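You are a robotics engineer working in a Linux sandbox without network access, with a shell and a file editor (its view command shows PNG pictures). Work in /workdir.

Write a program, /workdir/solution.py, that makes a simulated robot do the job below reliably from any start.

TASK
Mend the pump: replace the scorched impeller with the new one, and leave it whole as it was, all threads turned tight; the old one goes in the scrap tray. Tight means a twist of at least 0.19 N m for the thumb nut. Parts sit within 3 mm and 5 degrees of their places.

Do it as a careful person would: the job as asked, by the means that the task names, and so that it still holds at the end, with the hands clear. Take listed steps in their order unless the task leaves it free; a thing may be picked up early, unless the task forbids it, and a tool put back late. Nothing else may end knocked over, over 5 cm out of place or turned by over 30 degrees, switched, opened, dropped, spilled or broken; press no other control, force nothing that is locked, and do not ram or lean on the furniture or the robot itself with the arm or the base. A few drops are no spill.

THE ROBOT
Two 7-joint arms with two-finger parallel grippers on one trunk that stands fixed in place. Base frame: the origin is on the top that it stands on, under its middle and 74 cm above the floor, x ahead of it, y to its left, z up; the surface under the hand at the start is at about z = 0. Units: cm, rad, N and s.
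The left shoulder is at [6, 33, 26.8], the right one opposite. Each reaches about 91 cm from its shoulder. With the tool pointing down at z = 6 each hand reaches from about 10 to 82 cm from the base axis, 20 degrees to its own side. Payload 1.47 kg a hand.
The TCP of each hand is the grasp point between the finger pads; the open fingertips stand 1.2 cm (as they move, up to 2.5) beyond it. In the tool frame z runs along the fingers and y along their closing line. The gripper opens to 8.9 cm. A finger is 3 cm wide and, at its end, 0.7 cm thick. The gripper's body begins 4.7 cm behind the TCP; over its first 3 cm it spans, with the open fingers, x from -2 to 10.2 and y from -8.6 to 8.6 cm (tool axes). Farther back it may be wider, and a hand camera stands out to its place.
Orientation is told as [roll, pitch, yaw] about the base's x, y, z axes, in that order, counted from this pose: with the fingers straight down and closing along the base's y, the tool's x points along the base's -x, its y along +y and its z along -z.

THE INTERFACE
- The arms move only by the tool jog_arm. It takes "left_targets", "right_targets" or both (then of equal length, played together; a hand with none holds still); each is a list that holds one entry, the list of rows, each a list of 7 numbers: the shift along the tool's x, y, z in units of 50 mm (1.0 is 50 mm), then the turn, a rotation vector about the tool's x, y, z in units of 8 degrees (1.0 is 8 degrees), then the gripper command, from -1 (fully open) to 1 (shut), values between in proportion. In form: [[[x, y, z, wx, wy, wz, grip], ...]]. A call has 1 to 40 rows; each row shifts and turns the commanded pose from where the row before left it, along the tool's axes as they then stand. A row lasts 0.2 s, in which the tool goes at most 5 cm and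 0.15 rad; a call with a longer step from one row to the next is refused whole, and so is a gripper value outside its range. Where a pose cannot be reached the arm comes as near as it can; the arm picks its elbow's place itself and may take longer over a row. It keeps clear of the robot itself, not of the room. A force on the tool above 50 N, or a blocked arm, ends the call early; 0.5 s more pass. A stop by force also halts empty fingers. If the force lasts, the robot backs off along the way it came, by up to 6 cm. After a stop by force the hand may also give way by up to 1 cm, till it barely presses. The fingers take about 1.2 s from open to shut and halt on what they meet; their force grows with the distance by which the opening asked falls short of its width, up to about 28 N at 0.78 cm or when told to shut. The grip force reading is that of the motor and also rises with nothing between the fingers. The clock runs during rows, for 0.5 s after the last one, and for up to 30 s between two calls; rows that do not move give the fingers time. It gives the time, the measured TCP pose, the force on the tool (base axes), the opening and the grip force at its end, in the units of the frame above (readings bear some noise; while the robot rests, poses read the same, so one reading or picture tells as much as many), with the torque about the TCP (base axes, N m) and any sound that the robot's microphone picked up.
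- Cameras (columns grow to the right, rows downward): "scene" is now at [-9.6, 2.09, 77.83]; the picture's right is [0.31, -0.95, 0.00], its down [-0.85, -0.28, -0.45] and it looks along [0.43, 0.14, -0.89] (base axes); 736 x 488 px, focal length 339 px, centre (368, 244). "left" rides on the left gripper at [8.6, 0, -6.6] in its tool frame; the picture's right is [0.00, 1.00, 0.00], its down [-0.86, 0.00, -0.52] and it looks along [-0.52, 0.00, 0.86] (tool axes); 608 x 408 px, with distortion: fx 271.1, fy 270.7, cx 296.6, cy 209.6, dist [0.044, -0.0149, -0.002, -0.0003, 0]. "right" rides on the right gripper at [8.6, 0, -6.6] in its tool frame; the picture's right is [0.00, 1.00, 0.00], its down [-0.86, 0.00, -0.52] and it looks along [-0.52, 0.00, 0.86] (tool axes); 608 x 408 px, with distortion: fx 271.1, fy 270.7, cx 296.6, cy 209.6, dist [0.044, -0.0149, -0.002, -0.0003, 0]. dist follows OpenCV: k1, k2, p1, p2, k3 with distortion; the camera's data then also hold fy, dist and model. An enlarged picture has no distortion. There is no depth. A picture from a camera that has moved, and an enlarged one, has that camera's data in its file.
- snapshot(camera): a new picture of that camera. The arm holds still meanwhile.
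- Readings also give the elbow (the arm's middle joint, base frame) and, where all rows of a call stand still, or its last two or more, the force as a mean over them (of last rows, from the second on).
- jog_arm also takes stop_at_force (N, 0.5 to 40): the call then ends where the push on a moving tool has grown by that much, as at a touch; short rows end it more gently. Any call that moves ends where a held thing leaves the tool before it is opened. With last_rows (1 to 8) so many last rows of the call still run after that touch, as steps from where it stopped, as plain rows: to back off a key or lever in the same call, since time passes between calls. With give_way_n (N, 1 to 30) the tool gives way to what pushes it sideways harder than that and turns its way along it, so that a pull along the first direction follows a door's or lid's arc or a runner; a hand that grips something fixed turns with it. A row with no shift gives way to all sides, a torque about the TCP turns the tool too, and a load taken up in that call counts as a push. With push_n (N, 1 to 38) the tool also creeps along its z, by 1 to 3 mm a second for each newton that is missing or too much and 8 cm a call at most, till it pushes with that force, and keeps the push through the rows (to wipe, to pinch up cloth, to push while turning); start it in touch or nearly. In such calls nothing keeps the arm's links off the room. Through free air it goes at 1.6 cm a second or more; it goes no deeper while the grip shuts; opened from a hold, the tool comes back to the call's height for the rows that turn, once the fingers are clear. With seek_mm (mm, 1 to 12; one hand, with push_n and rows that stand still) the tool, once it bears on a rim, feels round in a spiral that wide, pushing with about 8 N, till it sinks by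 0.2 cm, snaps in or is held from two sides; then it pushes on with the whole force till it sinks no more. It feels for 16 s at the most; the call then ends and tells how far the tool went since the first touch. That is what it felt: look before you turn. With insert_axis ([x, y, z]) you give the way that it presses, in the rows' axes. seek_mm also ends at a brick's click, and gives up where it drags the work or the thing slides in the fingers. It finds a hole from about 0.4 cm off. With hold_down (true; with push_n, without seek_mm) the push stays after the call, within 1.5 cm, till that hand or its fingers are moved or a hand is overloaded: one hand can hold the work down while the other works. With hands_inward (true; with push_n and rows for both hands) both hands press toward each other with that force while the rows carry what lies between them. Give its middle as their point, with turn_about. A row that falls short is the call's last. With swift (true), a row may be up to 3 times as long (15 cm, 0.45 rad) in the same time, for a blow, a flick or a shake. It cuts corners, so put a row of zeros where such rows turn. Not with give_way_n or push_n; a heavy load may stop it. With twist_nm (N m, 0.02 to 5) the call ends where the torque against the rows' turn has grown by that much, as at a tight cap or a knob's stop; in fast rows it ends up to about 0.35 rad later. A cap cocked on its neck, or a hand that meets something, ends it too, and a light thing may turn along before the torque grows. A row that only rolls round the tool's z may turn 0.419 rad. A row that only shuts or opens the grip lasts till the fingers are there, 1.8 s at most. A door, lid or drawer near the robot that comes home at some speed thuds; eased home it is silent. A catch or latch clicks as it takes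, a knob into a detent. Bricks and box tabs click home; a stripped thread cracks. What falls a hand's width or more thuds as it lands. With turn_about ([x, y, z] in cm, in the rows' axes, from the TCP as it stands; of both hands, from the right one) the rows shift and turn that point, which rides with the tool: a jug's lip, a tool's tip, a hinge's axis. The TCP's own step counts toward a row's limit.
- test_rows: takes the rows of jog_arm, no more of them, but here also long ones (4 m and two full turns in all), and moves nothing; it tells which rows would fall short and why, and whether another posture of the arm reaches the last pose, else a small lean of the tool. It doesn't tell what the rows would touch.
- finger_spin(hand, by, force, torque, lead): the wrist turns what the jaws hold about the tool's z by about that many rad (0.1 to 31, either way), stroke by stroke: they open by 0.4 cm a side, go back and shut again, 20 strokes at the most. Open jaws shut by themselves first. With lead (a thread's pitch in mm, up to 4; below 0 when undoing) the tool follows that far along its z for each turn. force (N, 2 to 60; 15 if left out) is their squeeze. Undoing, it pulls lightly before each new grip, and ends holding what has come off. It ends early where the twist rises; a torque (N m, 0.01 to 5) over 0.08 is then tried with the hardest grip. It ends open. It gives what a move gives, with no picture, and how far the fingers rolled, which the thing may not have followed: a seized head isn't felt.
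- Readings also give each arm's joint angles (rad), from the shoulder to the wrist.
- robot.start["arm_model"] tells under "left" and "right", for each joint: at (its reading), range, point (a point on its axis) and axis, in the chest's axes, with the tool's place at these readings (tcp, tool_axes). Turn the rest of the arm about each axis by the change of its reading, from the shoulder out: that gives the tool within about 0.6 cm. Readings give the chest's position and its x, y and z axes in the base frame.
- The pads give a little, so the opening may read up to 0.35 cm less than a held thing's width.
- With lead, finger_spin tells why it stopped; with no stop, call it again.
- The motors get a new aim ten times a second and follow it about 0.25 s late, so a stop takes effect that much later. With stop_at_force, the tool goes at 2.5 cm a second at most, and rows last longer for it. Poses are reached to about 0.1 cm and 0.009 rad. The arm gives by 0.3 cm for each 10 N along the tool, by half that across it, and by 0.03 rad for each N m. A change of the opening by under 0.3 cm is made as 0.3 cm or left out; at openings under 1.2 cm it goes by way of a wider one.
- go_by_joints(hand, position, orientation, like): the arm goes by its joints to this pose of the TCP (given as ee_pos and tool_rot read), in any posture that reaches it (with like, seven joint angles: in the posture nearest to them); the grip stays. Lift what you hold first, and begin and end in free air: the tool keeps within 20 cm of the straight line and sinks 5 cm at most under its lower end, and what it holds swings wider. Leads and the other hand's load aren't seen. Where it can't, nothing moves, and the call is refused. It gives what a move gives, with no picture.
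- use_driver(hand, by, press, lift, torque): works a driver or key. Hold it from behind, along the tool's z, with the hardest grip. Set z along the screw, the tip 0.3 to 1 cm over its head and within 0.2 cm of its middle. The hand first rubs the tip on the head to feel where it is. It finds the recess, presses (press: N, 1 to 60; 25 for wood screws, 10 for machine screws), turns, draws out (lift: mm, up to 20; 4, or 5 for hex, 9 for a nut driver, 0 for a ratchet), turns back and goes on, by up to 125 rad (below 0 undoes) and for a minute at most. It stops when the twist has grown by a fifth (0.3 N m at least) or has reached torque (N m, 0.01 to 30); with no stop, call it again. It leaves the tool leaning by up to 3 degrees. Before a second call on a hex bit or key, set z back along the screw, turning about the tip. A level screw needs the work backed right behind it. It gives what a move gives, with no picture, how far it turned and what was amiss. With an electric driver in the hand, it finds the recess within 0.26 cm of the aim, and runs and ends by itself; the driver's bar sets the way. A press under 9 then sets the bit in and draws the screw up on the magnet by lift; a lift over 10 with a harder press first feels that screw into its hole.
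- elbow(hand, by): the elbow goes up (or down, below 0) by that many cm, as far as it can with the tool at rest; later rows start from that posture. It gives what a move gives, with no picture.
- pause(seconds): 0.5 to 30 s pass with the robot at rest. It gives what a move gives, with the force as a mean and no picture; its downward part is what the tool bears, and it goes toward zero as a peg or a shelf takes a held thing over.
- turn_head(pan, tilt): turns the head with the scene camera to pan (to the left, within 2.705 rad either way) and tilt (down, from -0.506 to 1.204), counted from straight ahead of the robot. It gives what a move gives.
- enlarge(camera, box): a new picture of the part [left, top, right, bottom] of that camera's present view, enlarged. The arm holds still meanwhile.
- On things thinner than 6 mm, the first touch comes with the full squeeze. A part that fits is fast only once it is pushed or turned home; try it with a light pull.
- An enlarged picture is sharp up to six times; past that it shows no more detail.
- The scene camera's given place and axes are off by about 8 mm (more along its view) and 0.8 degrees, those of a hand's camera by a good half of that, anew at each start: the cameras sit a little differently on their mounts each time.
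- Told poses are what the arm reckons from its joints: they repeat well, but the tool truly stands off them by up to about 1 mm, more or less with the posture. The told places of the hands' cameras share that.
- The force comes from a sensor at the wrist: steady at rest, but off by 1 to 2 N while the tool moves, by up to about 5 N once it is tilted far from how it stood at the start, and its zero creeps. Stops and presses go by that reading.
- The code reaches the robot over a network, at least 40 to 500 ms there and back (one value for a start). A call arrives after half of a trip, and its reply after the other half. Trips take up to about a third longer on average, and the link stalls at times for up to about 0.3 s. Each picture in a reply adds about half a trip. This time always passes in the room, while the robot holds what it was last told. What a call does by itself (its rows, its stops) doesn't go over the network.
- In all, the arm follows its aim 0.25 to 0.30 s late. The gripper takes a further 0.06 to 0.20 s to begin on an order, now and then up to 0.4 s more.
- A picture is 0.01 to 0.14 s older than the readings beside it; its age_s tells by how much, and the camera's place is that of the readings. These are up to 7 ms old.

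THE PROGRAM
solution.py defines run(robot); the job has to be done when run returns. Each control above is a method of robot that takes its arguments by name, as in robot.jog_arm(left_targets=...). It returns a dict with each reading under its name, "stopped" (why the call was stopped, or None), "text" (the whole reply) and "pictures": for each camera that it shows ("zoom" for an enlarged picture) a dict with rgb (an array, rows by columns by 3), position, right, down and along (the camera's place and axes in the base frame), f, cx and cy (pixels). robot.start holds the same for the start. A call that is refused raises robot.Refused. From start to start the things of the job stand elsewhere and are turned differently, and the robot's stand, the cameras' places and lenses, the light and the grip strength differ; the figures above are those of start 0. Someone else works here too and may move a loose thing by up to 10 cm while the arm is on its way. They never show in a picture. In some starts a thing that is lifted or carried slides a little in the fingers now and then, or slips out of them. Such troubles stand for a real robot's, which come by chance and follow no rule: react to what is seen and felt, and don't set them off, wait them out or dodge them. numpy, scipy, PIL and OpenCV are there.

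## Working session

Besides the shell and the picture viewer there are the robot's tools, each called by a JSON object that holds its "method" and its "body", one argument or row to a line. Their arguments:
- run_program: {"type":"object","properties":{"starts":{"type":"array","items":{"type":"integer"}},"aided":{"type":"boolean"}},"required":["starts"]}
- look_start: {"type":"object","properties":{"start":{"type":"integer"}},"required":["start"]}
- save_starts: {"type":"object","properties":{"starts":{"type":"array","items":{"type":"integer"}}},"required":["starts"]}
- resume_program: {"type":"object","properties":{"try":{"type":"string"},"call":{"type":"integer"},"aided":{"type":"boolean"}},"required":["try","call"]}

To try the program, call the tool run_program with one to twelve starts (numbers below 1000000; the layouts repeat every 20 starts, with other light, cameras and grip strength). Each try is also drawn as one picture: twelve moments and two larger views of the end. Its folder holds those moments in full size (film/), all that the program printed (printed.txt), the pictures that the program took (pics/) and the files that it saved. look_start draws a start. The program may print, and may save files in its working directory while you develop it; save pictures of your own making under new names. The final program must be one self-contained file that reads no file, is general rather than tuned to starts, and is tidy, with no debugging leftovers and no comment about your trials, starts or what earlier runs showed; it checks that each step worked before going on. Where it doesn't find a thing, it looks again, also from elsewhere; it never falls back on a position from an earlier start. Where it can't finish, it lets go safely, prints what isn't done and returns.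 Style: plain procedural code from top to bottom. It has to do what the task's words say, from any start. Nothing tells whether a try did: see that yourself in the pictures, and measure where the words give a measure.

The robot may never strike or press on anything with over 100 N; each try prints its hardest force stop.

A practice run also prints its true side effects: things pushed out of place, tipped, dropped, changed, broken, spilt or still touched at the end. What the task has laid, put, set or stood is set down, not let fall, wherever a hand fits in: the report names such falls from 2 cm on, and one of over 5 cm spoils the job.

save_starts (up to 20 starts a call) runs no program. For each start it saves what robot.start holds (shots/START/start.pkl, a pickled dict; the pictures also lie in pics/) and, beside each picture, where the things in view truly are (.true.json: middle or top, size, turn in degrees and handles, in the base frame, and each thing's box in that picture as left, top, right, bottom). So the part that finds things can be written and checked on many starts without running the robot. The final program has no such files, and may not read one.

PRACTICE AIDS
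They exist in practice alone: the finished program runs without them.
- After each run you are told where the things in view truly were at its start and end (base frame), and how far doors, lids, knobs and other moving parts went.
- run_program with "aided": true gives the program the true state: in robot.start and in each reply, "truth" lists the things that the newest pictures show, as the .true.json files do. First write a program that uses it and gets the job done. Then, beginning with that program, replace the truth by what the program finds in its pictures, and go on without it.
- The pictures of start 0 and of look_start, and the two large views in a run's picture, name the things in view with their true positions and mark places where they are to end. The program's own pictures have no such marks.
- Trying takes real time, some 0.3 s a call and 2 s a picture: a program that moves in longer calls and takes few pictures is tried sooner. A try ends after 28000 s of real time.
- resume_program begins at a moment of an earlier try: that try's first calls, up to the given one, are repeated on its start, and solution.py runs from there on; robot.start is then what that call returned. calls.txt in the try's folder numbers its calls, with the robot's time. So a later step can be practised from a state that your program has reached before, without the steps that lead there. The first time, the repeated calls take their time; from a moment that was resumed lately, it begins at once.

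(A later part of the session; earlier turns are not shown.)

```bash
cd /workdir/dev; wc -l src/*.py; cat src/10_head.py src/20_motion.py
```

```text
   74 src/10_head.py
  190 src/20_motion.py
  349 src/30_vision.py
  187 src/40_room.py
  265 src/50_parts.py
  392 src/60_pump.py
   81 src/70_run.py
 1538 total
"""Replaces the pump's scorched impeller with the new one. Units: cm, degrees, N and N m."""
import contextlib
import functools
import itertools
import math
from types import SimpleNamespace

import cv2
import numpy as np
from scipy.ndimage import (binary_closing, binary_fill_holes, binary_opening,
                           distance_transform_edt, label, maximum_filter)
from scipy.optimize import least_squares
from scipy.spatial.transform import Rotation

HANDS = ("right", "left")
OTHER = {"right": "left", "left": "right"}
FINGERS_DOWN = np.diag([-1.0, 1.0, -1.0])
FULL_OPENING = 8.9
TRAVEL_HEIGHT, TALLEST_THING = 23.0, 27.5
MAX_SWING = 160
LEANS = (0, 12, -12, 24, -24, 36, 48)
REST = {"left": ([-48.0, 35.0, 42.0], -100.0, [-3.0, 0.33, 0.0, 1.07, 0.0, 1.75, -1.75]),
        "right": ([42.0, -33.0, 38.0], -90.0, [0.0, -0.35, 0.0, 2.0, 0.0, 1.45, -1.57])}
LOOKOUTS = [("right", [26.0, -8.0, 33.0]), ("right", [24.0, 16.0, 33.0]),
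            ("left", [28.0, 46.0, 36.0]), ("left", [32.0, 26.0, 36.0])]

STUD_RADIUS = 5.2
CLOSED_PUMP = SimpleNamespace(reach=7.3, height=13.7, top=11.0)
OPEN_PUMP = SimpleNamespace(reach=6.1, height=11.8, top=10.1)
TRAY = SimpleNamespace(half_sides=np.array([6.5, 5.5]), height=2.5, floor=0.4)
THREAD_PITCH, THREAD_START = 0.08, 10.2
SNUG, TIGHT_ENOUGH, TIGHT = 0.12, 0.23, 0.28

# Heights count from a part's underside. rings: (radius, height) of its round edges seen from above.
# cylinders: (radius, from, to) of its bulk. grasp: the TCP's height to hold it. seat, rim: its
# underside's height in the pump, and where it would land if it missed its shaft or studs.
# tilts: how it can come to rest. waist: where it is gripped when it has fallen over. hang: how far it
# then reaches under the grip. tipping: the hand's leans to take it then, and to set it down upright.
NUT = SimpleNamespace(
    rings=[(1.17, 3.3)], cylinders=[(0.7, 0, 1.9), (1.22, 1.9, 3.3)], colour="gold",
    radius=1.25, reach=1.25, height=3.3, grasp=4.6, width=2.5, opening=3.7, seat=9.6, rim=10.8,
    tilts=(0, 90, 180), waist=2.6, hang=3.0, tipping=(-25, 65))
COVER = SimpleNamespace(
    rings=[(1.09, 4.7), (1.35, 4.7), (3.10, 2.02), (3.40, 1.67)], cylinders=[(1.35, 2, 4.7), (3.4, 0, 2)],
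    colour="grey", radius=3.4, reach=7.3, height=4.7, grasp=5.1, width=2.8, opening=4.5, seat=9.0, rim=10.8,
    tilts=(0,), waist=0.3, hang=12.5, tipping=(-35, 55))
BUSH = SimpleNamespace(
    rings=[(0.34, 1.02), (0.90, 1.02)], cylinders=[(0.9, 0, 1.02)], colour="black",
    radius=0.9, reach=0.9, height=1.0, grasp=2.75, width=1.7, opening=3.2, seat=10.28, rim=11.8,
    tilts=(0, 90), waist=0.5, hang=0.9, tipping=(0, 62))
NEW_IMPELLER = SimpleNamespace(
    rings=[(0.34, 3.72), (0.78, 3.72), (2.48, 2.8)], cylinders=[(1.7, 0, 2.5), (2.48, 2.5, 3.5)], colour="grey",
    radius=2.5, reach=2.5, height=3.7, grasp=4.8, width=4.9, opening=6.2, seat=6.55, rim=11.8,
    tilts=(0, 73, 180), waist=2.65, hang=3.4, tipping=(0, 62))
OLD_IMPELLER = SimpleNamespace(**{**vars(NEW_IMPELLER), "colour": "brown", "grasp": 4.87})
BORE = (0.34, 0, 1.0)
COVER_RIM, COVER_EAR = (3.42, 2.8), (0.93, 0.38)

# Shifts along the tool's x and y at which a part that has landed on its shaft or stud is tried again.
FEEL_AROUND = [(0, 0), (0.25, 0), (-0.25, 0), (0, 0.25), (0, -0.25)]

CELL = 0.25
BENCH = np.stack(np.meshgrid(np.arange(-10, 62, CELL), np.arange(-35, 70, CELL), [0.0],
                             indexing="ij"), -1)[:, :, 0]


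class Unfinished(Exception):
    """A step could not be done."""


class Slipped(Exception):
    """The held part has left the fingers."""


# ---------------------------------------------------------------- moving the arms

def call(job, control, **arguments):
    reply = getattr(job.robot, control)(**arguments)
    job.now.update(reply)
    return reply


def wrap(angle):
    return (angle + 180) % 360 - 180


def heading(yaw):
    return np.array([math.cos(math.radians(yaw)), math.sin(math.radians(yaw)), 0.0])


def at_height(point, z):
    return np.array([point[0], point[1], z], float)


def tool_axes(yaw, lean=0.0):
    """The hand's camera lies opposite to heading(yaw); a positive lean lifts it."""
    return Rotation.from_euler("yz", [lean, yaw], degrees=True).as_matrix() @ FINGERS_DOWN


def tool_angles(axes):
    """Yaw and lean, read off the closing line so that they hold at any lean."""
    yaw = math.degrees(math.atan2(-axes[0, 1], axes[1, 1]))
    return yaw, math.degrees(math.atan2(-axes[:, 2] @ heading(yaw), -axes[2, 2]))


def measured_pose(job, hand):
    turn = Rotation.from_euler("xyz", job.now[hand + "_tool_rot"]).as_matrix()
    return np.array(job.now[hand + "_ee_pos"], float), turn @ FINGERS_DOWN


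def polar(job, hand, point):
    """Distance and bearing of a point from the hand's shoulder."""
    x, y = np.asarray(point)[:2] - job.shoulder[hand]
    return math.hypot(x, y), math.degrees(math.atan2(y, x))


def swing_at(job, hand, point, yaw):
    """How far the wrist is rolled from the middle of its range at this point and yaw."""
    return wrap(yaw - polar(job, hand, point)[1] + 180)


def present_swing(job, hand):
    place, axes = job.aim[hand]
    swing = swing_at(job, hand, place, tool_angles(axes)[0])
    joint = math.degrees(job.now[hand + "_joint angles"][6]) * job.wrist_sense[hand]
    return joint + wrap(swing - joint)


def grip_command(opening):
    return float(np.clip(1 - 2 * opening / FULL_OPENING, -1, 1))


def rows_through(job, hand, poses, step=4.0, turn=0.14):
    """Rows that lead from the commanded pose through the given poses."""
    place, axes = job.aim[hand]
    grip = grip_command(job.opening[hand])
    rows = []
    for next_place, next_axes in poses:
        shift = next_place - place
        rotation = Rotation.from_matrix(axes.T @ next_axes).as_rotvec()
        count = math.ceil(max(np.linalg.norm(shift) / step, np.linalg.norm(rotation) / turn, 1e-6))
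        for _ in range(count):
            row = [*(axes.T @ shift / count / 5), *(np.degrees(rotation) / count / 8), grip]
            rows.append([float(value) for value in row])
            axes = axes @ Rotation.from_rotvec(rotation / count).as_matrix()
        place = next_place
    return rows


def jog(job, hand, rows, **options):
    """Plays rows and keeps track of the commanded pose. Gives the reason of a stop, or None."""
    for first in range(0, len(rows), 40):
        batch = rows[first:first + 40]
        reply = call(job, "jog_arm", **{hand + "_targets": [batch]}, **options)
        stopped = reply["stopped"]
        place, axes = job.aim[hand]
        for row in batch:
            place = place + axes @ row[:3] * 5
            axes = axes @ Rotation.from_rotvec(np.array(row[3:6]) * 8, degrees=True).as_matrix()
        job.aim[hand] = place, axes
        if not stopped and ("out of reach" in reply["text"] or np.linalg.norm(measured_pose(job, hand)[0] - place) > 0.8):
            stopped = "fell short"
        if stopped:
            job.aim[hand] = measured_pose(job, hand)
        if job.held and job.held[0] == hand and reply[hand + "_width"] < job.held[1].gripped_width - 0.7:
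            raise Slipped
        job.bumps += "passed its limit" in (stopped or "")
        if job.bumps > 2:
            job.bumps = 0
            raise Unfinished("the arm keeps running into something")
        if stopped:
            return stopped
    return None


def still_rows(job, hand, count):
    return [[0, 0, 0, 0, 0, 0, grip_command(job.opening[hand])]] * count


def roll_rows(job, hand, angle):
    """Rows that roll the tool by that many degrees, clockwise as seen from above."""
    count = math.ceil(abs(angle) / 23.5)
    return [[0, 0, 0, 0, 0, angle / count / 8, grip_command(job.opening[hand])] for _ in range(count)]


def set_fingers(job, hand, opening):
    job.opening[hand] = opening
    jog(job, hand, still_rows(job, hand, 1))
    return job.now[hand + "_width"]


def move(job, hand, place, axes=None, step=4.0, **options):
    """Moves in a straight line."""
    start, place = job.aim[hand][0], np.asarray(place, float)
    axes = job.aim[hand][1] if axes is None else axes
    stopped = jog(job, hand, rows_through(job, hand, [(place, axes)], step), **options)
    if stopped and "row's line" in stopped:
        way = (place - start) / np.linalg.norm(place - start)
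        job.aim[hand] = start + way * (way @ (job.aim[hand][0] - start)), axes
    return stopped


def safe_place(job, hand, place, axes):
    """The place, raised as far as the hand needs to stay clear of whatever may be tall."""
    for height in (place[2], max(place[2], TRAVEL_HEIGHT)):
        points = at_height(place, height) + hand_points(round(job.now[hand + "_width"])) @ axes.T
        if (room_at(job, points)[points[:, 2] < TALLEST_THING] > 1.5).all():
            return at_height(place, height)
    return at_height(place, max(place[2], TALLEST_THING + 7))


def under_hand(part):
    return part.kind.hang + 1.5 if part.tilt else part.kind.grasp + 2 * part.askew


def route(job, hand, place, yaw, lean=0.0):
    """Poses that lead up, round the shoulder without unwinding the wrist too far, and down.
    A part is carried just high enough to clear the pump."""
    start, axes = job.aim[hand]
    least = job.pump.kind.height + 1.5 + under_hand(job.held[1]) if job.held else TRAVEL_HEIGHT
    ends = np.array([[*polar(job, hand, start), max(start[2], least), present_swing(job, hand), tool_angles(axes)[1]],
                     [*polar(job, hand, place), max(place[2], least), swing_at(job, hand, place, yaw), lean]])
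    out, round_, up, roll, tip = ends[1] - ends[0]
    length = np.linalg.norm([out, math.radians(round_) * ends[:, 0].max(), up])
    count = math.ceil(max(length / 3.9, math.hypot(round_ + roll, tip) / 7.9, 1))
    poses = [(at_height(job.shoulder[hand], z) + radius * heading(bearing), tool_axes(swing + bearing - 180, tilt))
             for radius, bearing, z, swing, tilt in np.linspace(*ends, count + 1)]
    heights = maximum_filter([safe_place(job, hand, *pose)[2] for pose in poses], 3)
    heights = np.minimum(np.maximum.accumulate(heights), np.maximum.accumulate(heights[::-1])[::-1])
    poses = [(at_height(point, z), axes) for (point, axes), z in zip(poses, heights)]
    return poses + [(np.asarray(place, float), tool_axes(yaw, lean))]


def can_reach(job, hand, poses):
    rows = rows_through(job, hand, poses[:-2:len(poses) // 12 + 1] + poses[-2:], step=100, turn=2)
    return hand + " hand would fall short" not in job.robot.test_rows(**{hand + "_targets": [rows]})


def follow(job, hand, poses):
    return jog(job, hand, rows_through(job, hand, poses))


def rest(job, hand):
    """Moves an arm out of the other's way and into a plain posture; the left one faces away."""
    place, yaw, joints = REST[hand]
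    if np.linalg.norm(job.aim[hand][0] - place) > 2:
        follow(job, hand, route(job, hand, place, yaw))
        with contextlib.suppress(job.robot.Refused):
            call(job, "go_by_joints", hand=hand, position=place, orientation=[0, 0, math.radians(yaw)], like=joints)
        job.aim[hand] = measured_pose(job, hand)


def get_to(job, hand, place, yaw, lean=0.0):
    """Whether the hand got to that pose. An arm that keeps falling short sets out again from its rest,
    unless it would carry a part off the bench."""
    for attempt in range(3):
        if attempt == 2 and (hand == "right" or job.held is None):
            rest(job, hand)
        stopped = follow(job, hand, route(job, hand, place, yaw, lean))
        if stopped != "fell short":
            break
    return not stopped
```

```bash
cd /workdir/dev; cat src/30_vision.py
```

```text
# ---------------------------------------------------------------- pictures

def make_view(camera, picture):
    return SimpleNamespace(
        camera=camera, rgb=np.asarray(picture["rgb"], np.float32), origin=np.array(picture["position"], float),
        axes=np.array([picture["right"], picture["down"], picture["along"]], float).T,
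        f=picture["f"], centre=np.array([picture["cx"], picture["cy"]]) - 0.5)


def project(view, mount, points):
    """Pixels of points; mount corrects the camera's given place and axes."""
    axes = view.axes @ Rotation.from_rotvec(mount[3:6]).as_matrix()
    local = (points - view.origin - view.axes @ mount[:3]) @ axes
    return view.centre + view.f * local[..., :2] / np.maximum(local[..., 2:], 0.01)


def look(job, camera, point=None, span=None):
    """An undistorted picture: of span cm round a point, or of all that the camera sees."""
    whole = SimpleNamespace(**vars(job.first_view[camera]))
    size = np.array(whole.rgb.shape[1::-1])
    box = np.array([[0, 0], size])
    if point is not None:
        if camera in HANDS:
            (place, axes), (first_place, first_axes) = measured_pose(job, camera), job.first_pose[camera]
            whole.origin = place + axes @ first_axes.T @ (whole.origin - first_place)
            whole.axes = axes @ first_axes.T @ whole.axes
        half = size / 2 * np.clip(span * pixels_per_cm(whole, point) / size[1], 1 / 6, 1)
        middle = np.clip(project(whole, job.mount[camera], point), half, size - half)
        box = np.array([middle - half, middle + half])
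    reply = call(job, "enlarge", camera=camera, box=[int(round(edge)) for edge in box.ravel()])
    return make_view(camera, reply["pictures"]["zoom"])


def sample(image, pixels, outside=0.0):
    grid = np.clip(pixels, -9, 9999).astype(np.float32).reshape(len(pixels), -1, 2)
    values = cv2.remap(image, grid[..., 0], grid[..., 1], cv2.INTER_LINEAR, borderValue=[outside] * 4)
    return values.reshape(pixels.shape[:-1] + image.shape[2:])


def tones(view):
    """Redness, yellowness and brightness, as logarithms."""
    red, green, blue = cv2.split(np.log(cv2.GaussianBlur(view.rgb, (0, 0), 0.8) + 4))
    return cv2.merge([red - green, green - blue, green])


def learn_wood(job, view):
    """The bench top's colour is this camera's standard for all other colours."""
    seen = sample(tones(view), project(view, job.mount[view.camera], BENCH[80:190:2, ::2]), np.nan)
    seen = seen[np.isfinite(seen).all(-1)]
    warm = seen[(seen[:, 1] > np.percentile(seen[:, 1], 80) - 0.15)]
    job.wood[view.camera] = np.median(warm, axis=0)


def colours(job, view, points):
    """For each colour, where the view shows it at these points."""
    seen = sample(tones(view), project(view, job.mount[view.camera], points), np.nan)
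    red, yellow, light = np.moveaxis(seen - job.wood[view.camera], -1, 0)
    return {"wood": (np.abs(red) < 0.09) & (yellow > -0.15) & (yellow < 0.22) & (light > -1.2),
            "grey": (yellow < -0.13) & (yellow > -0.85) & (red < 0.03) & (light > -0.9),
            "black": (yellow < -0.1) & (red < 0.03) & (light < 0),
            "brown": (red > 0.09) & (yellow < 0.35),
            "gold": yellow > 0.35}


def disc(radius):
    steps = np.arange(-int(radius / CELL), int(radius / CELL) + 1) * CELL
    return np.hypot(*np.meshgrid(steps, steps)) <= radius


def disc_mean(mask, radius):
    return cv2.filter2D(mask.astype(np.float32), -1, disc(radius) / disc(radius).sum())


def colour_share(job, view, colour, middle, radius):
    """How much of a level disc shows that colour."""
    points = ring_points([(*middle, radius * share) for share in (0.4, 0.7, 1.0)], 24)
    return colours(job, view, points)[colour].mean()


def patch_scores(mask, radius):
    """How well each cell lies in a round patch of that radius with none of the like around it."""
    inner, outer = radius + 0.8, radius + 2.0
    around = (disc_mean(mask, outer) * outer ** 2 - disc_mean(mask, inner) * inner ** 2) / (outer ** 2 - inner ** 2)
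    return disc_mean(mask, radius * 0.85) - 1.3 * around


def spot_part(job, view, kind):
    """Places on the bench or in the tray where a patch has this kind's colour and size, the likeliest first."""
    seen = colours(job, view, BENCH + [0, 0, kind.height * 0.7])
    scores = patch_scores(seen[kind.colour], kind.radius)
    scores *= np.minimum(3 * disc_mean(seen["wood"] | seen["gold"], kind.radius + 2), 1)
    scores = cv2.GaussianBlur(scores, (0, 0), 1.5)
    cells = np.argwhere((scores == maximum_filter(scores, 13)) & (scores > 0.35))
    return [BENCH[i, j] for i, j in sorted(cells, key=lambda cell: -scores[tuple(cell)])]


def bulk_points(kind, tilt, yaw):
    """Points (cylinder, point, xyz) about a part's waist; tipped, its underside faces heading(yaw)."""
    rings = ring_points([(0, 0, z - kind.waist, radius) for radius, *ends in kind.cylinders for z in ends], 16)
    return rings.reshape(-1, 32, 3) @ Rotation.from_euler("yz", [-tilt, yaw], degrees=True).as_matrix().T


def hidden_cells(eye, cylinders, grid):
    """The cells of a level grid that these cylinders hide from the eye."""
    cell = grid[1, 0, 0] - grid[0, 0, 0]
    image = np.zeros(grid.shape[:2], np.uint8)
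    for points in cylinders:
        cast = eye + (points - eye) * (eye[2] - grid[0, 0, 2]) / (eye[2] - points[:, 2:])
        corners = np.rint((cast - grid[0, 0])[:, 1::-1] / cell * 16).astype(np.int32)
        cv2.fillConvexPoly(image, cv2.convexHull(corners), 1, shift=4)
    return image > 0


def resting(place, yaw=0.0, tilt=0, waist=(0, 0, 0), cant=(0, 0, 0), askew=False):
    """How a part rests. place: the floor under its middle. askew: it stands, but not on level ground.
    One that has fallen over is gripped at place + waist by a hand turned by cant, a rotation vector."""
    return dict(place=np.array(place, float), yaw=yaw, tilt=tilt, waist=np.array(waist, float),
                cant=np.array(cant, float), askew=askew)


def match_shape(job, view, part, near, reach):
    """The way of resting that best covers a patch of the part's colour, or None. Other nuts are left out."""
    kind, eye = part.kind, view.origin + view.axes @ job.mount[view.camera][:3]
    grid = near + kind.radius / 15 / CELL * (BENCH[:160, :160] - BENCH[80, 80])
    others = [points + nut.place + [0, 0, NUT.waist] for nut in job.nuts if nut is not part and kind is NUT
              for points in bulk_points(NUT, 0, 0) * 1.1]
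    free = ~hidden_cells(eye, others, grid)
    mask = binary_fill_holes(binary_closing(colours(job, view, grid)[kind.colour], iterations=2))
    patches, count = label(binary_opening(mask & free, iterations=2))
    poses = [(tilt, yaw) for tilt in kind.tilts for yaw in range(0, 360 if tilt % 180 else 1, 5)]
    best, found = 0.78, None
    for patch in (patches == index for index in range(1, count + 1)):
        if not 300 < patch.sum() < 2500 or apart(grid[patch].mean(0), near) > kind.radius + reach:
            continue
        for tilt, yaw in poses:
            points = bulk_points(kind, tilt, yaw)
            place, waist = grid[patch].mean(0), [0, 0, -points[..., 2].min()]
            for _ in range(3):
                hidden = hidden_cells(eye, points + place + waist, grid) & free
                shift = grid[patch].mean(0) - grid[hidden if hidden.any() else patch].mean(0)
                place = place + shift * (1 - waist[2] / (eye[2] - near[2]))
            overlap = (hidden & patch).sum() / (hidden | patch).sum()
            if overlap > best:
                best, found = overlap, resting(place, yaw, tilt, waist)
    trace("shape", best, found and (found["tilt"], found["yaw"], found["place"]))
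    return found


def spot_pump(job, view):
    """Middle and yaw of the likeliest triangle of brass knobs, or None."""
    knobs = patch_scores(colours(job, view, BENCH + [0, 0, 12.9])["gold"], 1.25)
    knobs = maximum_filter(disc_mean(knobs, 0.5), 3)
    best, found = 0.0, None
    for yaw in range(0, 120, 4):
        shifts = [np.rint(-STUD_RADIUS / CELL * heading(yaw + turn)[:2]).astype(int) for turn in (0, 120, 240)]
        three = np.array([np.roll(knobs, shift, (0, 1)) for shift in shifts])
        scores = cv2.GaussianBlur((three.mean(0) + three.min(0) - np.maximum(knobs, 0)) / 2, (0, 0), 1)
        if scores.max() > max(best, 0.35):
            best, found = scores.max(), (BENCH.reshape(-1, 3)[scores.argmax()], yaw)
    return found


def spot_tray(job, view):
    """The yellow tray's middle and the yaw of its long side, or None unless the view shows nearly all of it."""
    mask = colours(job, view, BENCH + [0, 0, 2.0])["gold"]
    mask = binary_opening(binary_fill_holes(binary_closing(mask, disc(0.4))), disc(1.6))
    patches, count = label(mask)
    for index in range(1, count + 1):
        cells = np.argwhere(patches == index).astype(np.float32)
        middle, sides, angle = cv2.minAreaRect(cells)
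        short, long = sorted(np.array(sides) * CELL)
        if 9.5 < short < 13.5 and 11.5 < long < 16 and len(cells) > 0.75 * sides[0] * sides[1]:
            return BENCH[0, 0] + at_height(middle, 0) * CELL, angle + 90 * (sides[1] > sides[0])
    return None


# ---------------------------------------------------------------- fitting round edges

def ring_points(rings, count=48):
    """Points (ring, point, xyz) on level rings given as (x, y, z, radius)."""
    angles = np.linspace(0, 2 * np.pi, count, endpoint=False)
    circle = np.stack([np.cos(angles), np.sin(angles), 0 * angles], -1)
    rings = np.array(rings, float)
    return rings[:, None, :3] + rings[:, None, 3:] * circle


def part_points(kind, studs=()):
    """A part's round edges about its underside's middle; with studs, the cover's holes as well."""
    holes = [(*stud[:2], 0.5, 0.38) for stud in studs]
    return ring_points([(0, 0, z, radius) for radius, z in kind.rings] + holes)


def pump_points(stud_angles):
    knobs = [part_points(NUT) + at_height(STUD_RADIUS * heading(angle), NUT.seat) for angle in stud_angles]
    return np.concatenate([part_points(COVER) + [0, 0, COVER.seat]] + knobs)


def pose_at(place=(0, 0, 0), yaw=0.0, tilt=0.0, towards=0.0):
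    """x, y, z, yaw, and the x and y of a rotation vector that tilts the part's top towards a heading."""
    return np.array([*place, yaw, *tilt * heading(towards + 90)[:2]], float)


def posed(points, pose):
    turn = Rotation.from_rotvec([*pose[4:], 0], degrees=True) * Rotation.from_euler("z", pose[3], degrees=True)
    return points @ turn.as_matrix().T + pose[:3]


def normals(pixels):
    along = np.roll(pixels, -1, -2) - np.roll(pixels, 1, -2)
    return along[..., ::-1] * [1, -1] / np.maximum(np.linalg.norm(along, axis=-1, keepdims=True), 1e-6)


def pixels_per_cm(view, point):
    return view.f / max((point - view.origin) @ view.axes[:, 2], 1.0)


def best_match(view, mount, points, poses, reach):
    """The one of these poses, shifted by reach at most, at which most of the rings lie along edges."""
    scale = pixels_per_cm(view, posed(points[0], poses[0]).mean(0))
    step = max(reach / 22, 1.5 / scale)
    smooth = cv2.GaussianBlur(np.sqrt(view.rgb), (0, 0), 0.6 * step * scale)
    slopes = [cv2.Sobel(smooth, cv2.CV_32F, *order) * step * scale / 8 for order in ((1, 0), (0, 1))]
    steps = step * np.arange(-int(reach / step), int(reach / step) + 1)
    shifts = np.array([(x, y, 0) for x in steps for y in steps if math.hypot(x, y) <= reach])
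    best, found = -1.0, None
    for pose in poses:
        across = normals(project(view, mount, posed(points, pose)))[:, ::2, None, :]
        pixels = project(view, mount, posed(points[:, ::2], pose) + shifts[:, None, None])
        dx, dy = (sample(slope, pixels) for slope in slopes)
        on = np.linalg.norm(dx * across[..., 0] + dy * across[..., 1], axis=-1)
        off = np.linalg.norm(dy * across[..., 0] - dx * across[..., 1], axis=-1)
        scores = (np.maximum(on - off, 0) / (on + off + 0.2)).mean((1, 2))
        if scores.max() > best:
            best, found = scores.max(), pose + pose_at(shifts[scores.argmax()])
    return found


def nearest_edges(view, pixels, window):
    """For each pixel of a ring: the strongest edge across it, its direction and whether there is one."""
    across = normals(pixels)
    offsets = np.arange(-window - 0.5, window + 0.51, 0.25)
    smooth = cv2.GaussianBlur(np.sqrt(view.rgb), (0, 0), 0.8)
    profile = sample(smooth, pixels[..., None, :] + across[..., None, :] * offsets[:, None], np.nan)
    slope = np.linalg.norm(profile[..., 4:, :] - profile[..., :-4, :], axis=-1)
    inside = np.isfinite(slope).all(-1)
    slope, offsets = np.nan_to_num(slope), offsets[2:-2]
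    top, strength = slope.argmax(-1), slope.max(-1)
    weights = np.maximum(slope - 0.7 * strength[..., None], 0) * (np.abs(offsets - offsets[top][..., None]) < 1.6)
    shift = (weights * offsets).sum(-1) / (weights.sum(-1) + 1e-9)
    real = inside & (strength > 0.2) & (top > 0) & (top < len(offsets) - 1)
    return pixels + across * shift[..., None], across, real


def fit_edges(views, outline, values, spread, scale):
    """Changes the values, each by about its spread at most, till outline(view, values) lies on
    the edges. Gives them with the share of the outline that then does."""
    first = np.array(values, float)
    for window in np.maximum(np.array([0.13, 0.1, 0.08]) * scale, [3, 2.5, 2]):
        edges = [nearest_edges(view, outline(view, values), window) for view in views]

        def misfit(change):
            gaps = [((outline(view, first + change * spread) - edge) * across).sum(-1)[real]
                    for view, (edge, across, real) in zip(views, edges)]
            softened = np.concatenate(gaps) / (window / 4)
            return np.concatenate([np.sign(softened) * np.sqrt(np.log1p(softened ** 2)), change])

        values = first + spread * least_squares(misfit, (values - first) / spread, max_nfev=12).x
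    gaps = [np.abs(((outline(view, values) - edge) * across).sum(-1))
            for view, (edge, across, _) in zip(views, edges)]
    return values, np.mean([real & (gap < 0.6 * window) for gap, (_, _, real) in zip(gaps, edges)])


def fit_pose(job, view, points, pose, shift, rise, turn=0.0, tilt=0.0):
    """Refines a pose within about these limits."""
    mount, spread = job.mount[view.camera], np.maximum([shift, shift, rise, turn, tilt, tilt], 1e-6)
    return fit_edges([view], lambda view, values: project(view, mount, posed(points, values)),
                     pose, spread, pixels_per_cm(view, posed(points[0], pose).mean(0)))


def fit_pump(job, views, middle, yaw):
    """Finds the pump's middle, its studs' angles and the hand camera's true mount, all at once."""
    angles = yaw + np.array([0.0, 120.0, 240.0])
    points = pump_points(angles)
    targets = []
    for view in views:
        poses = [pose_at(at_height(middle, z)) for z in (-0.6, 0, 0.6)]
        pose = fit_pose(job, view, points[:4], best_match(view, job.mount["right"], points[:4], poses, 2.0), 1, 1)[0]
        targets.append(project(view, job.mount["right"], posed(points[:4], pose)))

    def outline(view, values):
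        return project(view, values[:6], pump_points(values[8:]) + at_height(values[6:8], 0))

    def misfit(change):
        gaps = [outline(view, first + change * spread)[:4] - target for view, target in zip(views, targets)]
        return np.concatenate([np.ravel(gaps) / 10, change])

    first = np.array([*job.mount["right"], *middle[:2], *angles])
    spread = np.array([0.3] * 3 + [0.006] * 3 + [1.0] * 2 + [5.0] * 3)
    values = first + spread * least_squares(misfit, 0 * first, loss="soft_l1", f_scale=0.3).x
    for index, angle in enumerate(angles):
        knob = at_height(values[6:8], NUT.seat) + STUD_RADIUS * heading(angle)
        knob = best_match(views[0], values[:6], part_points(NUT), [pose_at(knob)], 1.2)
        values[8 + index] = math.degrees(math.atan2(*(knob[:2] - values[6:8])[::-1]))
    return fit_edges(views, outline, values, spread, pixels_per_cm(views[-1], at_height(middle, 12)))


def stud_offsets(job):
    return np.array([at_height(nut.home - job.pump.place, 0) for nut in job.nuts])


def match_raised_cover(job, view, near, reach):
    """How the cover rests when it stands on something near this place, told by its inlet's mouth; or None."""
    mouth, fits = ring_points([(0, 0, 0, radius) for radius, _ in COVER.rings[:2]]), []
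    for tilt, towards in [(0, 0)] + [(22, towards) for towards in range(0, 360, 60)]:
        poses = [pose_at(near + [0, 0, z], 0, tilt, towards) for z in np.arange(3.5, 7.1, 0.7)]
        pose = fit_pose(job, view, mouth, best_match(view, job.mount[view.camera], mouth, poses, reach), 0.5, 1, 0, 15)[0]
        fits.append(fit_pose(job, view, mouth, pose, 0.5, 1, 0, 15))
    pose, share = max(fits, key=lambda fit: fit[1])
    trace("raised cover", pose, share)
    place = posed(np.array([0, 0, -1.1]), pose) - [0, 0, COVER.height - 1.1]
    return resting(place, askew=True) if share > 0.7 and np.hypot(*pose[4:]) < 40 and place[2] > -0.5 else None


def match_overturned_cover(job, view, near, reach):
    """How the cover rests when it lies upside down near this place, or None. Its highest ear is its waist."""
    mount, studs, fits = job.mount[view.camera], stud_offsets(job), []
    rim = ring_points([(0, 0, 0, radius) for radius in COVER_RIM])
    ears = ring_points([(*stud, radius) for stud in studs for radius in COVER_EAR])
    for tilt, towards in [*itertools.product((132, 146), range(0, 360, 20)), *itertools.product([170], range(0, 360, 90))]:
        pose = best_match(view, mount, rim, [pose_at(near + [0, 0, 4.4], 0, tilt, towards)], reach)
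        pose = fit_pose(job, view, rim, pose, 0.5, 0.5, 0, 10)[0]
        pose = best_match(view, mount, ears, [pose + pose_at(yaw=yaw) for yaw in range(0, 360, 3)], 0.2)
        for _ in range(2):
            pose, share = fit_pose(job, view, np.concatenate([rim, ears]), pose, 0.5, 0.5, 3, 5)
        fits.append((pose, share))
    pose, share = max(fits, key=lambda fit: fit[1])
    trace("overturned cover", pose, share)
    if share < 0.7:
        return None
    stud = max(studs, key=lambda stud: posed(stud, pose)[2])
    across = posed(np.cross(stud, [0, 0, 1]), pose) - pose[:3]
    yaw = math.degrees(math.atan2(-across[0], across[1]))
    if heading(yaw) @ (posed(stud, pose) - pose[:3]) > 0:
        yaw, across = yaw + 180, -across
    place = at_height(pose, near[2])
    return resting(place, yaw, round(np.hypot(*pose[4:])) % 180 or 179, posed(1.1 * stud + [0, 0, COVER.waist], pose) - place,
                   math.asin(across[2] / STUD_RADIUS) * heading(yaw))
```

```bash
cd /workdir/dev; cat src/40_room.py
```

```text
# ---------------------------------------------------------------- room on the bench

def apart(points, middle):
    return np.linalg.norm((np.asarray(points) - middle)[..., :2], axis=-1)


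def footprints(job, ignore=None):
    """(middle, radius) of the pump and the parts on the bench, but for the one ignored."""
    things = [job.pump] + [part for part in job.parts if part.where == "bench"]
    return [(thing.place, thing.kind.reach) for thing in things if thing is not ignore and thing.place is not None]


def outside_tray(job, points):
    """How far outside the tray's walls points lie; below zero for those inside."""
    if job.tray.place is None:
        return np.full(np.shape(points)[:-1], math.inf)
    local = (points - job.tray.place) @ Rotation.from_euler("z", job.tray.yaw, degrees=True).as_matrix()
    return (np.abs(local[..., :2]) - TRAY.half_sides).max(-1)


def on_floor(job, point):
    return at_height(point, TRAY.floor if outside_tray(job, point) < 0 else 0)


def add_to_map(job, view):
    """Whatever isn't bare bench or a known thing counts as tall; job.room is the distance from it."""
    job.bare |= colours(job, view, BENCH)["wood"] | (outside_tray(job, BENCH) < 2.5)
    for middle, radius in footprints(job):
        job.bare |= apart(BENCH, middle) < radius + 1.5
    bare = disc_mean(job.bare, 0.8) > 0.5
    job.room = ((distance_transform_edt(bare) - distance_transform_edt(~bare)) * CELL).astype(np.float32)


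def room_at(job, points):
    return sample(job.room, (points - BENCH[0, 0])[:, 1::-1] / CELL)


def survey(job, camera):
    """A wide view, which also goes into the map and tells where the tray is now."""
    view = look(job, camera, np.array([24.0, 14.0, 0.0]), 75) if camera == "scene" else look(job, camera)
    if camera not in job.wood:
        learn_wood(job, view)
    job.tray.place, job.tray.yaw = spot_tray(job, view) or (job.tray.place, job.tray.yaw)
    add_to_map(job, view)
    return view


def cover_arms(job):
    """Where the cover's ears and outlet lie, told from its middle; the outlet is in the widest gap."""
    studs = stud_offsets(job)
    between = min((one + other for one, other in itertools.combinations(studs, 2)), key=np.linalg.norm)
    outlet = [radius * between / np.linalg.norm(between) for radius in (4.2, 5.4, 6.6)]
    return np.array([*studs, *0.8 * studs, *outlet])


def solids(job, ignore):
    """(middle, radius, bottom, top) of upright cylinders that make up the pump and the parts.
    With the pump, the parts in it are ignored as well."""
    found, arms = [], cover_arms(job)
    if ignore is not job.pump:
        found += [(job.pump.place, 3.5, 0, COVER.seat), (job.pump.place, 0.3, 0, OPEN_PUMP.height)]
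        found += [(job.pump.place + arm, 0.95, COVER.seat - 0.8, COVER.rim) for arm in arms[:6]]
    for part in job.parts:
        if part is ignore or part.place is None or (part.where == "pump" and ignore is job.pump):
            continue
        z = part.place[2]
        if part.tilt:
            found.append((part.place, part.kind.reach + 0.8, z, z + part.waist[2] + part.kind.radius))
            continue
        found += [(part.place, radius, z + low, z + high) for radius, low, high in part.kind.cylinders]
        if part is job.cover:
            found += [(arm, 0.95, z, z + 1.6) for arm in posed(arms, pose_at(part.place, part.yaw))]
    return found


@functools.cache
def hand_points(opening):
    """Points on the fingers, the gripper's body and the wrist, in the tool's axes."""
    half = opening / 2
    # z, half the width along x, and from where to where it spans along y
    sections = np.array([(-28, 3.5, 0, 3.5), (-14, 3.5, 0, 3.5), (-9, 4, 0, 5), (-7, 3, 0, 8.6), (-4.7, 2, 0, 8.6),
                         (-4.6, 2, half, 8.6), (-0.5, 1.7, half, half + 2.3), (2.5, 1.5, half, half + 0.8)])
    points = [(x, y, z) for x in (6, 10.2) for y in (-3, 0, 3) for z in (-4.7, -9)]
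    for z in [*range(-28, -9, 3), -9, -7, *np.linspace(-4.7, 2.5, 8)]:
        wide, inner, outer = (np.interp(z, sections[:, 0], column) for column in sections.T[1:])
        points += [(x, y * side, z) for x in (-wide, 0, wide) for y in np.linspace(inner, outer, 4) for side in (1, -1)]
    return np.array(points)


def clearance(job, place, axes, opening, ignore):
    """The least gap between the things around and the hand, on its way down and along its fingers
    to this pose. The map counts shadows as things, so the hand may reach a little into those."""
    way = [place - back * axes[:, 2] + [0, 0, up] for back, up in ((0, 0), (3, 0), (6, 0), (6, 3), (6, 6), (6, 9))]
    points = np.concatenate([point + hand_points(opening) @ axes.T for point in way])
    z = points[:, 2]
    walls = outside_tray(job, points) * np.sign(outside_tray(job, place)) - 0.7
    gaps = [room_at(job, points)[z < TALLEST_THING] + 2, np.maximum(walls, z - TRAY.height)]
    gaps += [np.max([apart(points, middle) - radius, bottom - z, z - top], 0)
             for middle, radius, bottom, top in solids(job, ignore)]
    return np.concatenate(gaps).min()


def tip_depth(axes):
    """How far the shut fingers' lowest corner lies under the TCP."""
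    return 1.5 * abs(axes[2, 0]) - 2.5 * axes[2, 2]


def opening_for(hand, part):
    """Wider where the part's place is known less well."""
    return part.kind.opening + 1.6 * bool(part.tilt or part.askew or hand == "left")


def grasp_pose(part, base, yaw, lean):
    """The TCP's place and axes to hold a part that rests on base, with the fingertips clear of the floor.
    The pads bear 1.5 cm beyond the TCP. A fallen part is held deeper, and the bush at their edge."""
    axes = Rotation.from_rotvec(part.cant).as_matrix() @ tool_axes(yaw, lean)
    if part.tilt:
        place = base + part.waist + axes @ [0.7 * (part.kind is BUSH), 0, -0.8]
    else:
        place = base + [0, 0, part.kind.grasp - 1.5] - 1.5 * axes[:, 2]
    too_low = max(base[2] + tip_depth(axes) + 0.25 - place[2], 0)
    return place + too_low * (axes[:, 2] / axes[2, 2] if part.tilt and lean < 50 else np.array([0, 0, 1])), axes


def station_gap(job, hand, part, base, ignore, yaw, lean):
    """The hand's clearance when it holds a part on base; endless below zero if the arm can't do that.
    A strong lean must not straighten the wrist, and the strongest ones have to go sideways."""
    distance, swing = polar(job, hand, base)[0], abs(swing_at(job, hand, base, yaw))
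    least, most = (74, 106) if lean > 50 else (74 * (lean > 30 and distance < 48), MAX_SWING)
    if not least <= swing <= most or distance > 73 + abs(lean) / 3:
        return -math.inf
    return clearance(job, *grasp_pose(part, base, yaw, lean), opening_for(hand, part), ignore)


def choose_yaw(job, hand, part, stations, least_gap=0.1, yaws=None):
    """A yaw at which the hand has room and reach to hold the part at every station, or None.
    A station is (base, thing to ignore, turn added to the yaw, lean)."""
    first = stations[0][0]
    options = []
    for yaw in polar(job, hand, first)[1] + np.arange(30, 331, 15) if yaws is None else yaws:
        gap = min(station_gap(job, hand, part, base, ignore, yaw + turn, lean) for base, ignore, turn, lean in stations)
        if gap > least_gap:
            options.append((min(gap, 4) - abs(swing_at(job, hand, first, yaw) - present_swing(job, hand)) / 400, yaw))
    for _, yaw in sorted(options, reverse=True):
        routes = (route(job, hand, grasp_pose(part, base, yaw + turn, lean)[0], yaw + turn, lean)
                  for base, _, turn, lean in stations)
        if all(can_reach(job, hand, poses) for poses in routes):
            return yaw
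    return None


def free_spots(job, part, hands):
    """Places where the part may be set down and these hands can get at it, the roomiest first."""
    view = survey(job, "scene")
    things = footprints(job, part)
    things += [(place, kind.radius) for kind in (NUT, BUSH, NEW_IMPELLER) for place in spot_part(job, view, kind)]
    gaps = [job.room, outside_tray(job, BENCH) - 1] + [apart(BENCH, middle) - radius for middle, radius in things]
    gap = np.min(gaps, 0) - part.kind.reach
    from_pump = apart(BENCH, job.pump.place)
    from_shoulder = {hand: apart(BENCH, at_height(job.shoulder[hand], 0)) for hand in HANDS}
    headroom = np.min([job.room, from_pump - CLOSED_PUMP.reach] + [far - 14 for far in from_shoulder.values()], 0)
    merit = 2 * np.minimum(gap, 5) + np.minimum(headroom, 12) - from_pump / 8
    usable = (gap > 1) & (BENCH[..., 0] > 8) & (BENCH[..., 0] < 45)
    for hand in hands:
        usable &= (from_shoulder[hand] > 26) & (from_shoulder[hand] < 62)
    spots = []
    while usable.any() and len(spots) < 25:
        spots.append(BENCH[usable][merit[usable].argmax()])
        usable &= apart(BENCH, spots[-1]) > 4
    return spots


def views_around(job):
    """Wide views from one place after another, for as long as the caller goes on looking."""
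    yield survey(job, "scene")
    for hand, place in LOOKOUTS:
        rest(job, OTHER[hand])
        for swing in (140, -140):
            poses = route(job, hand, place, swing + polar(job, hand, place)[1] - 180)[:-1]
            if can_reach(job, hand, poses):
                follow(job, hand, poses)
                yield survey(job, hand)
    for hand in HANDS:
        rest(job, hand)
    yield survey(job, "scene")
```

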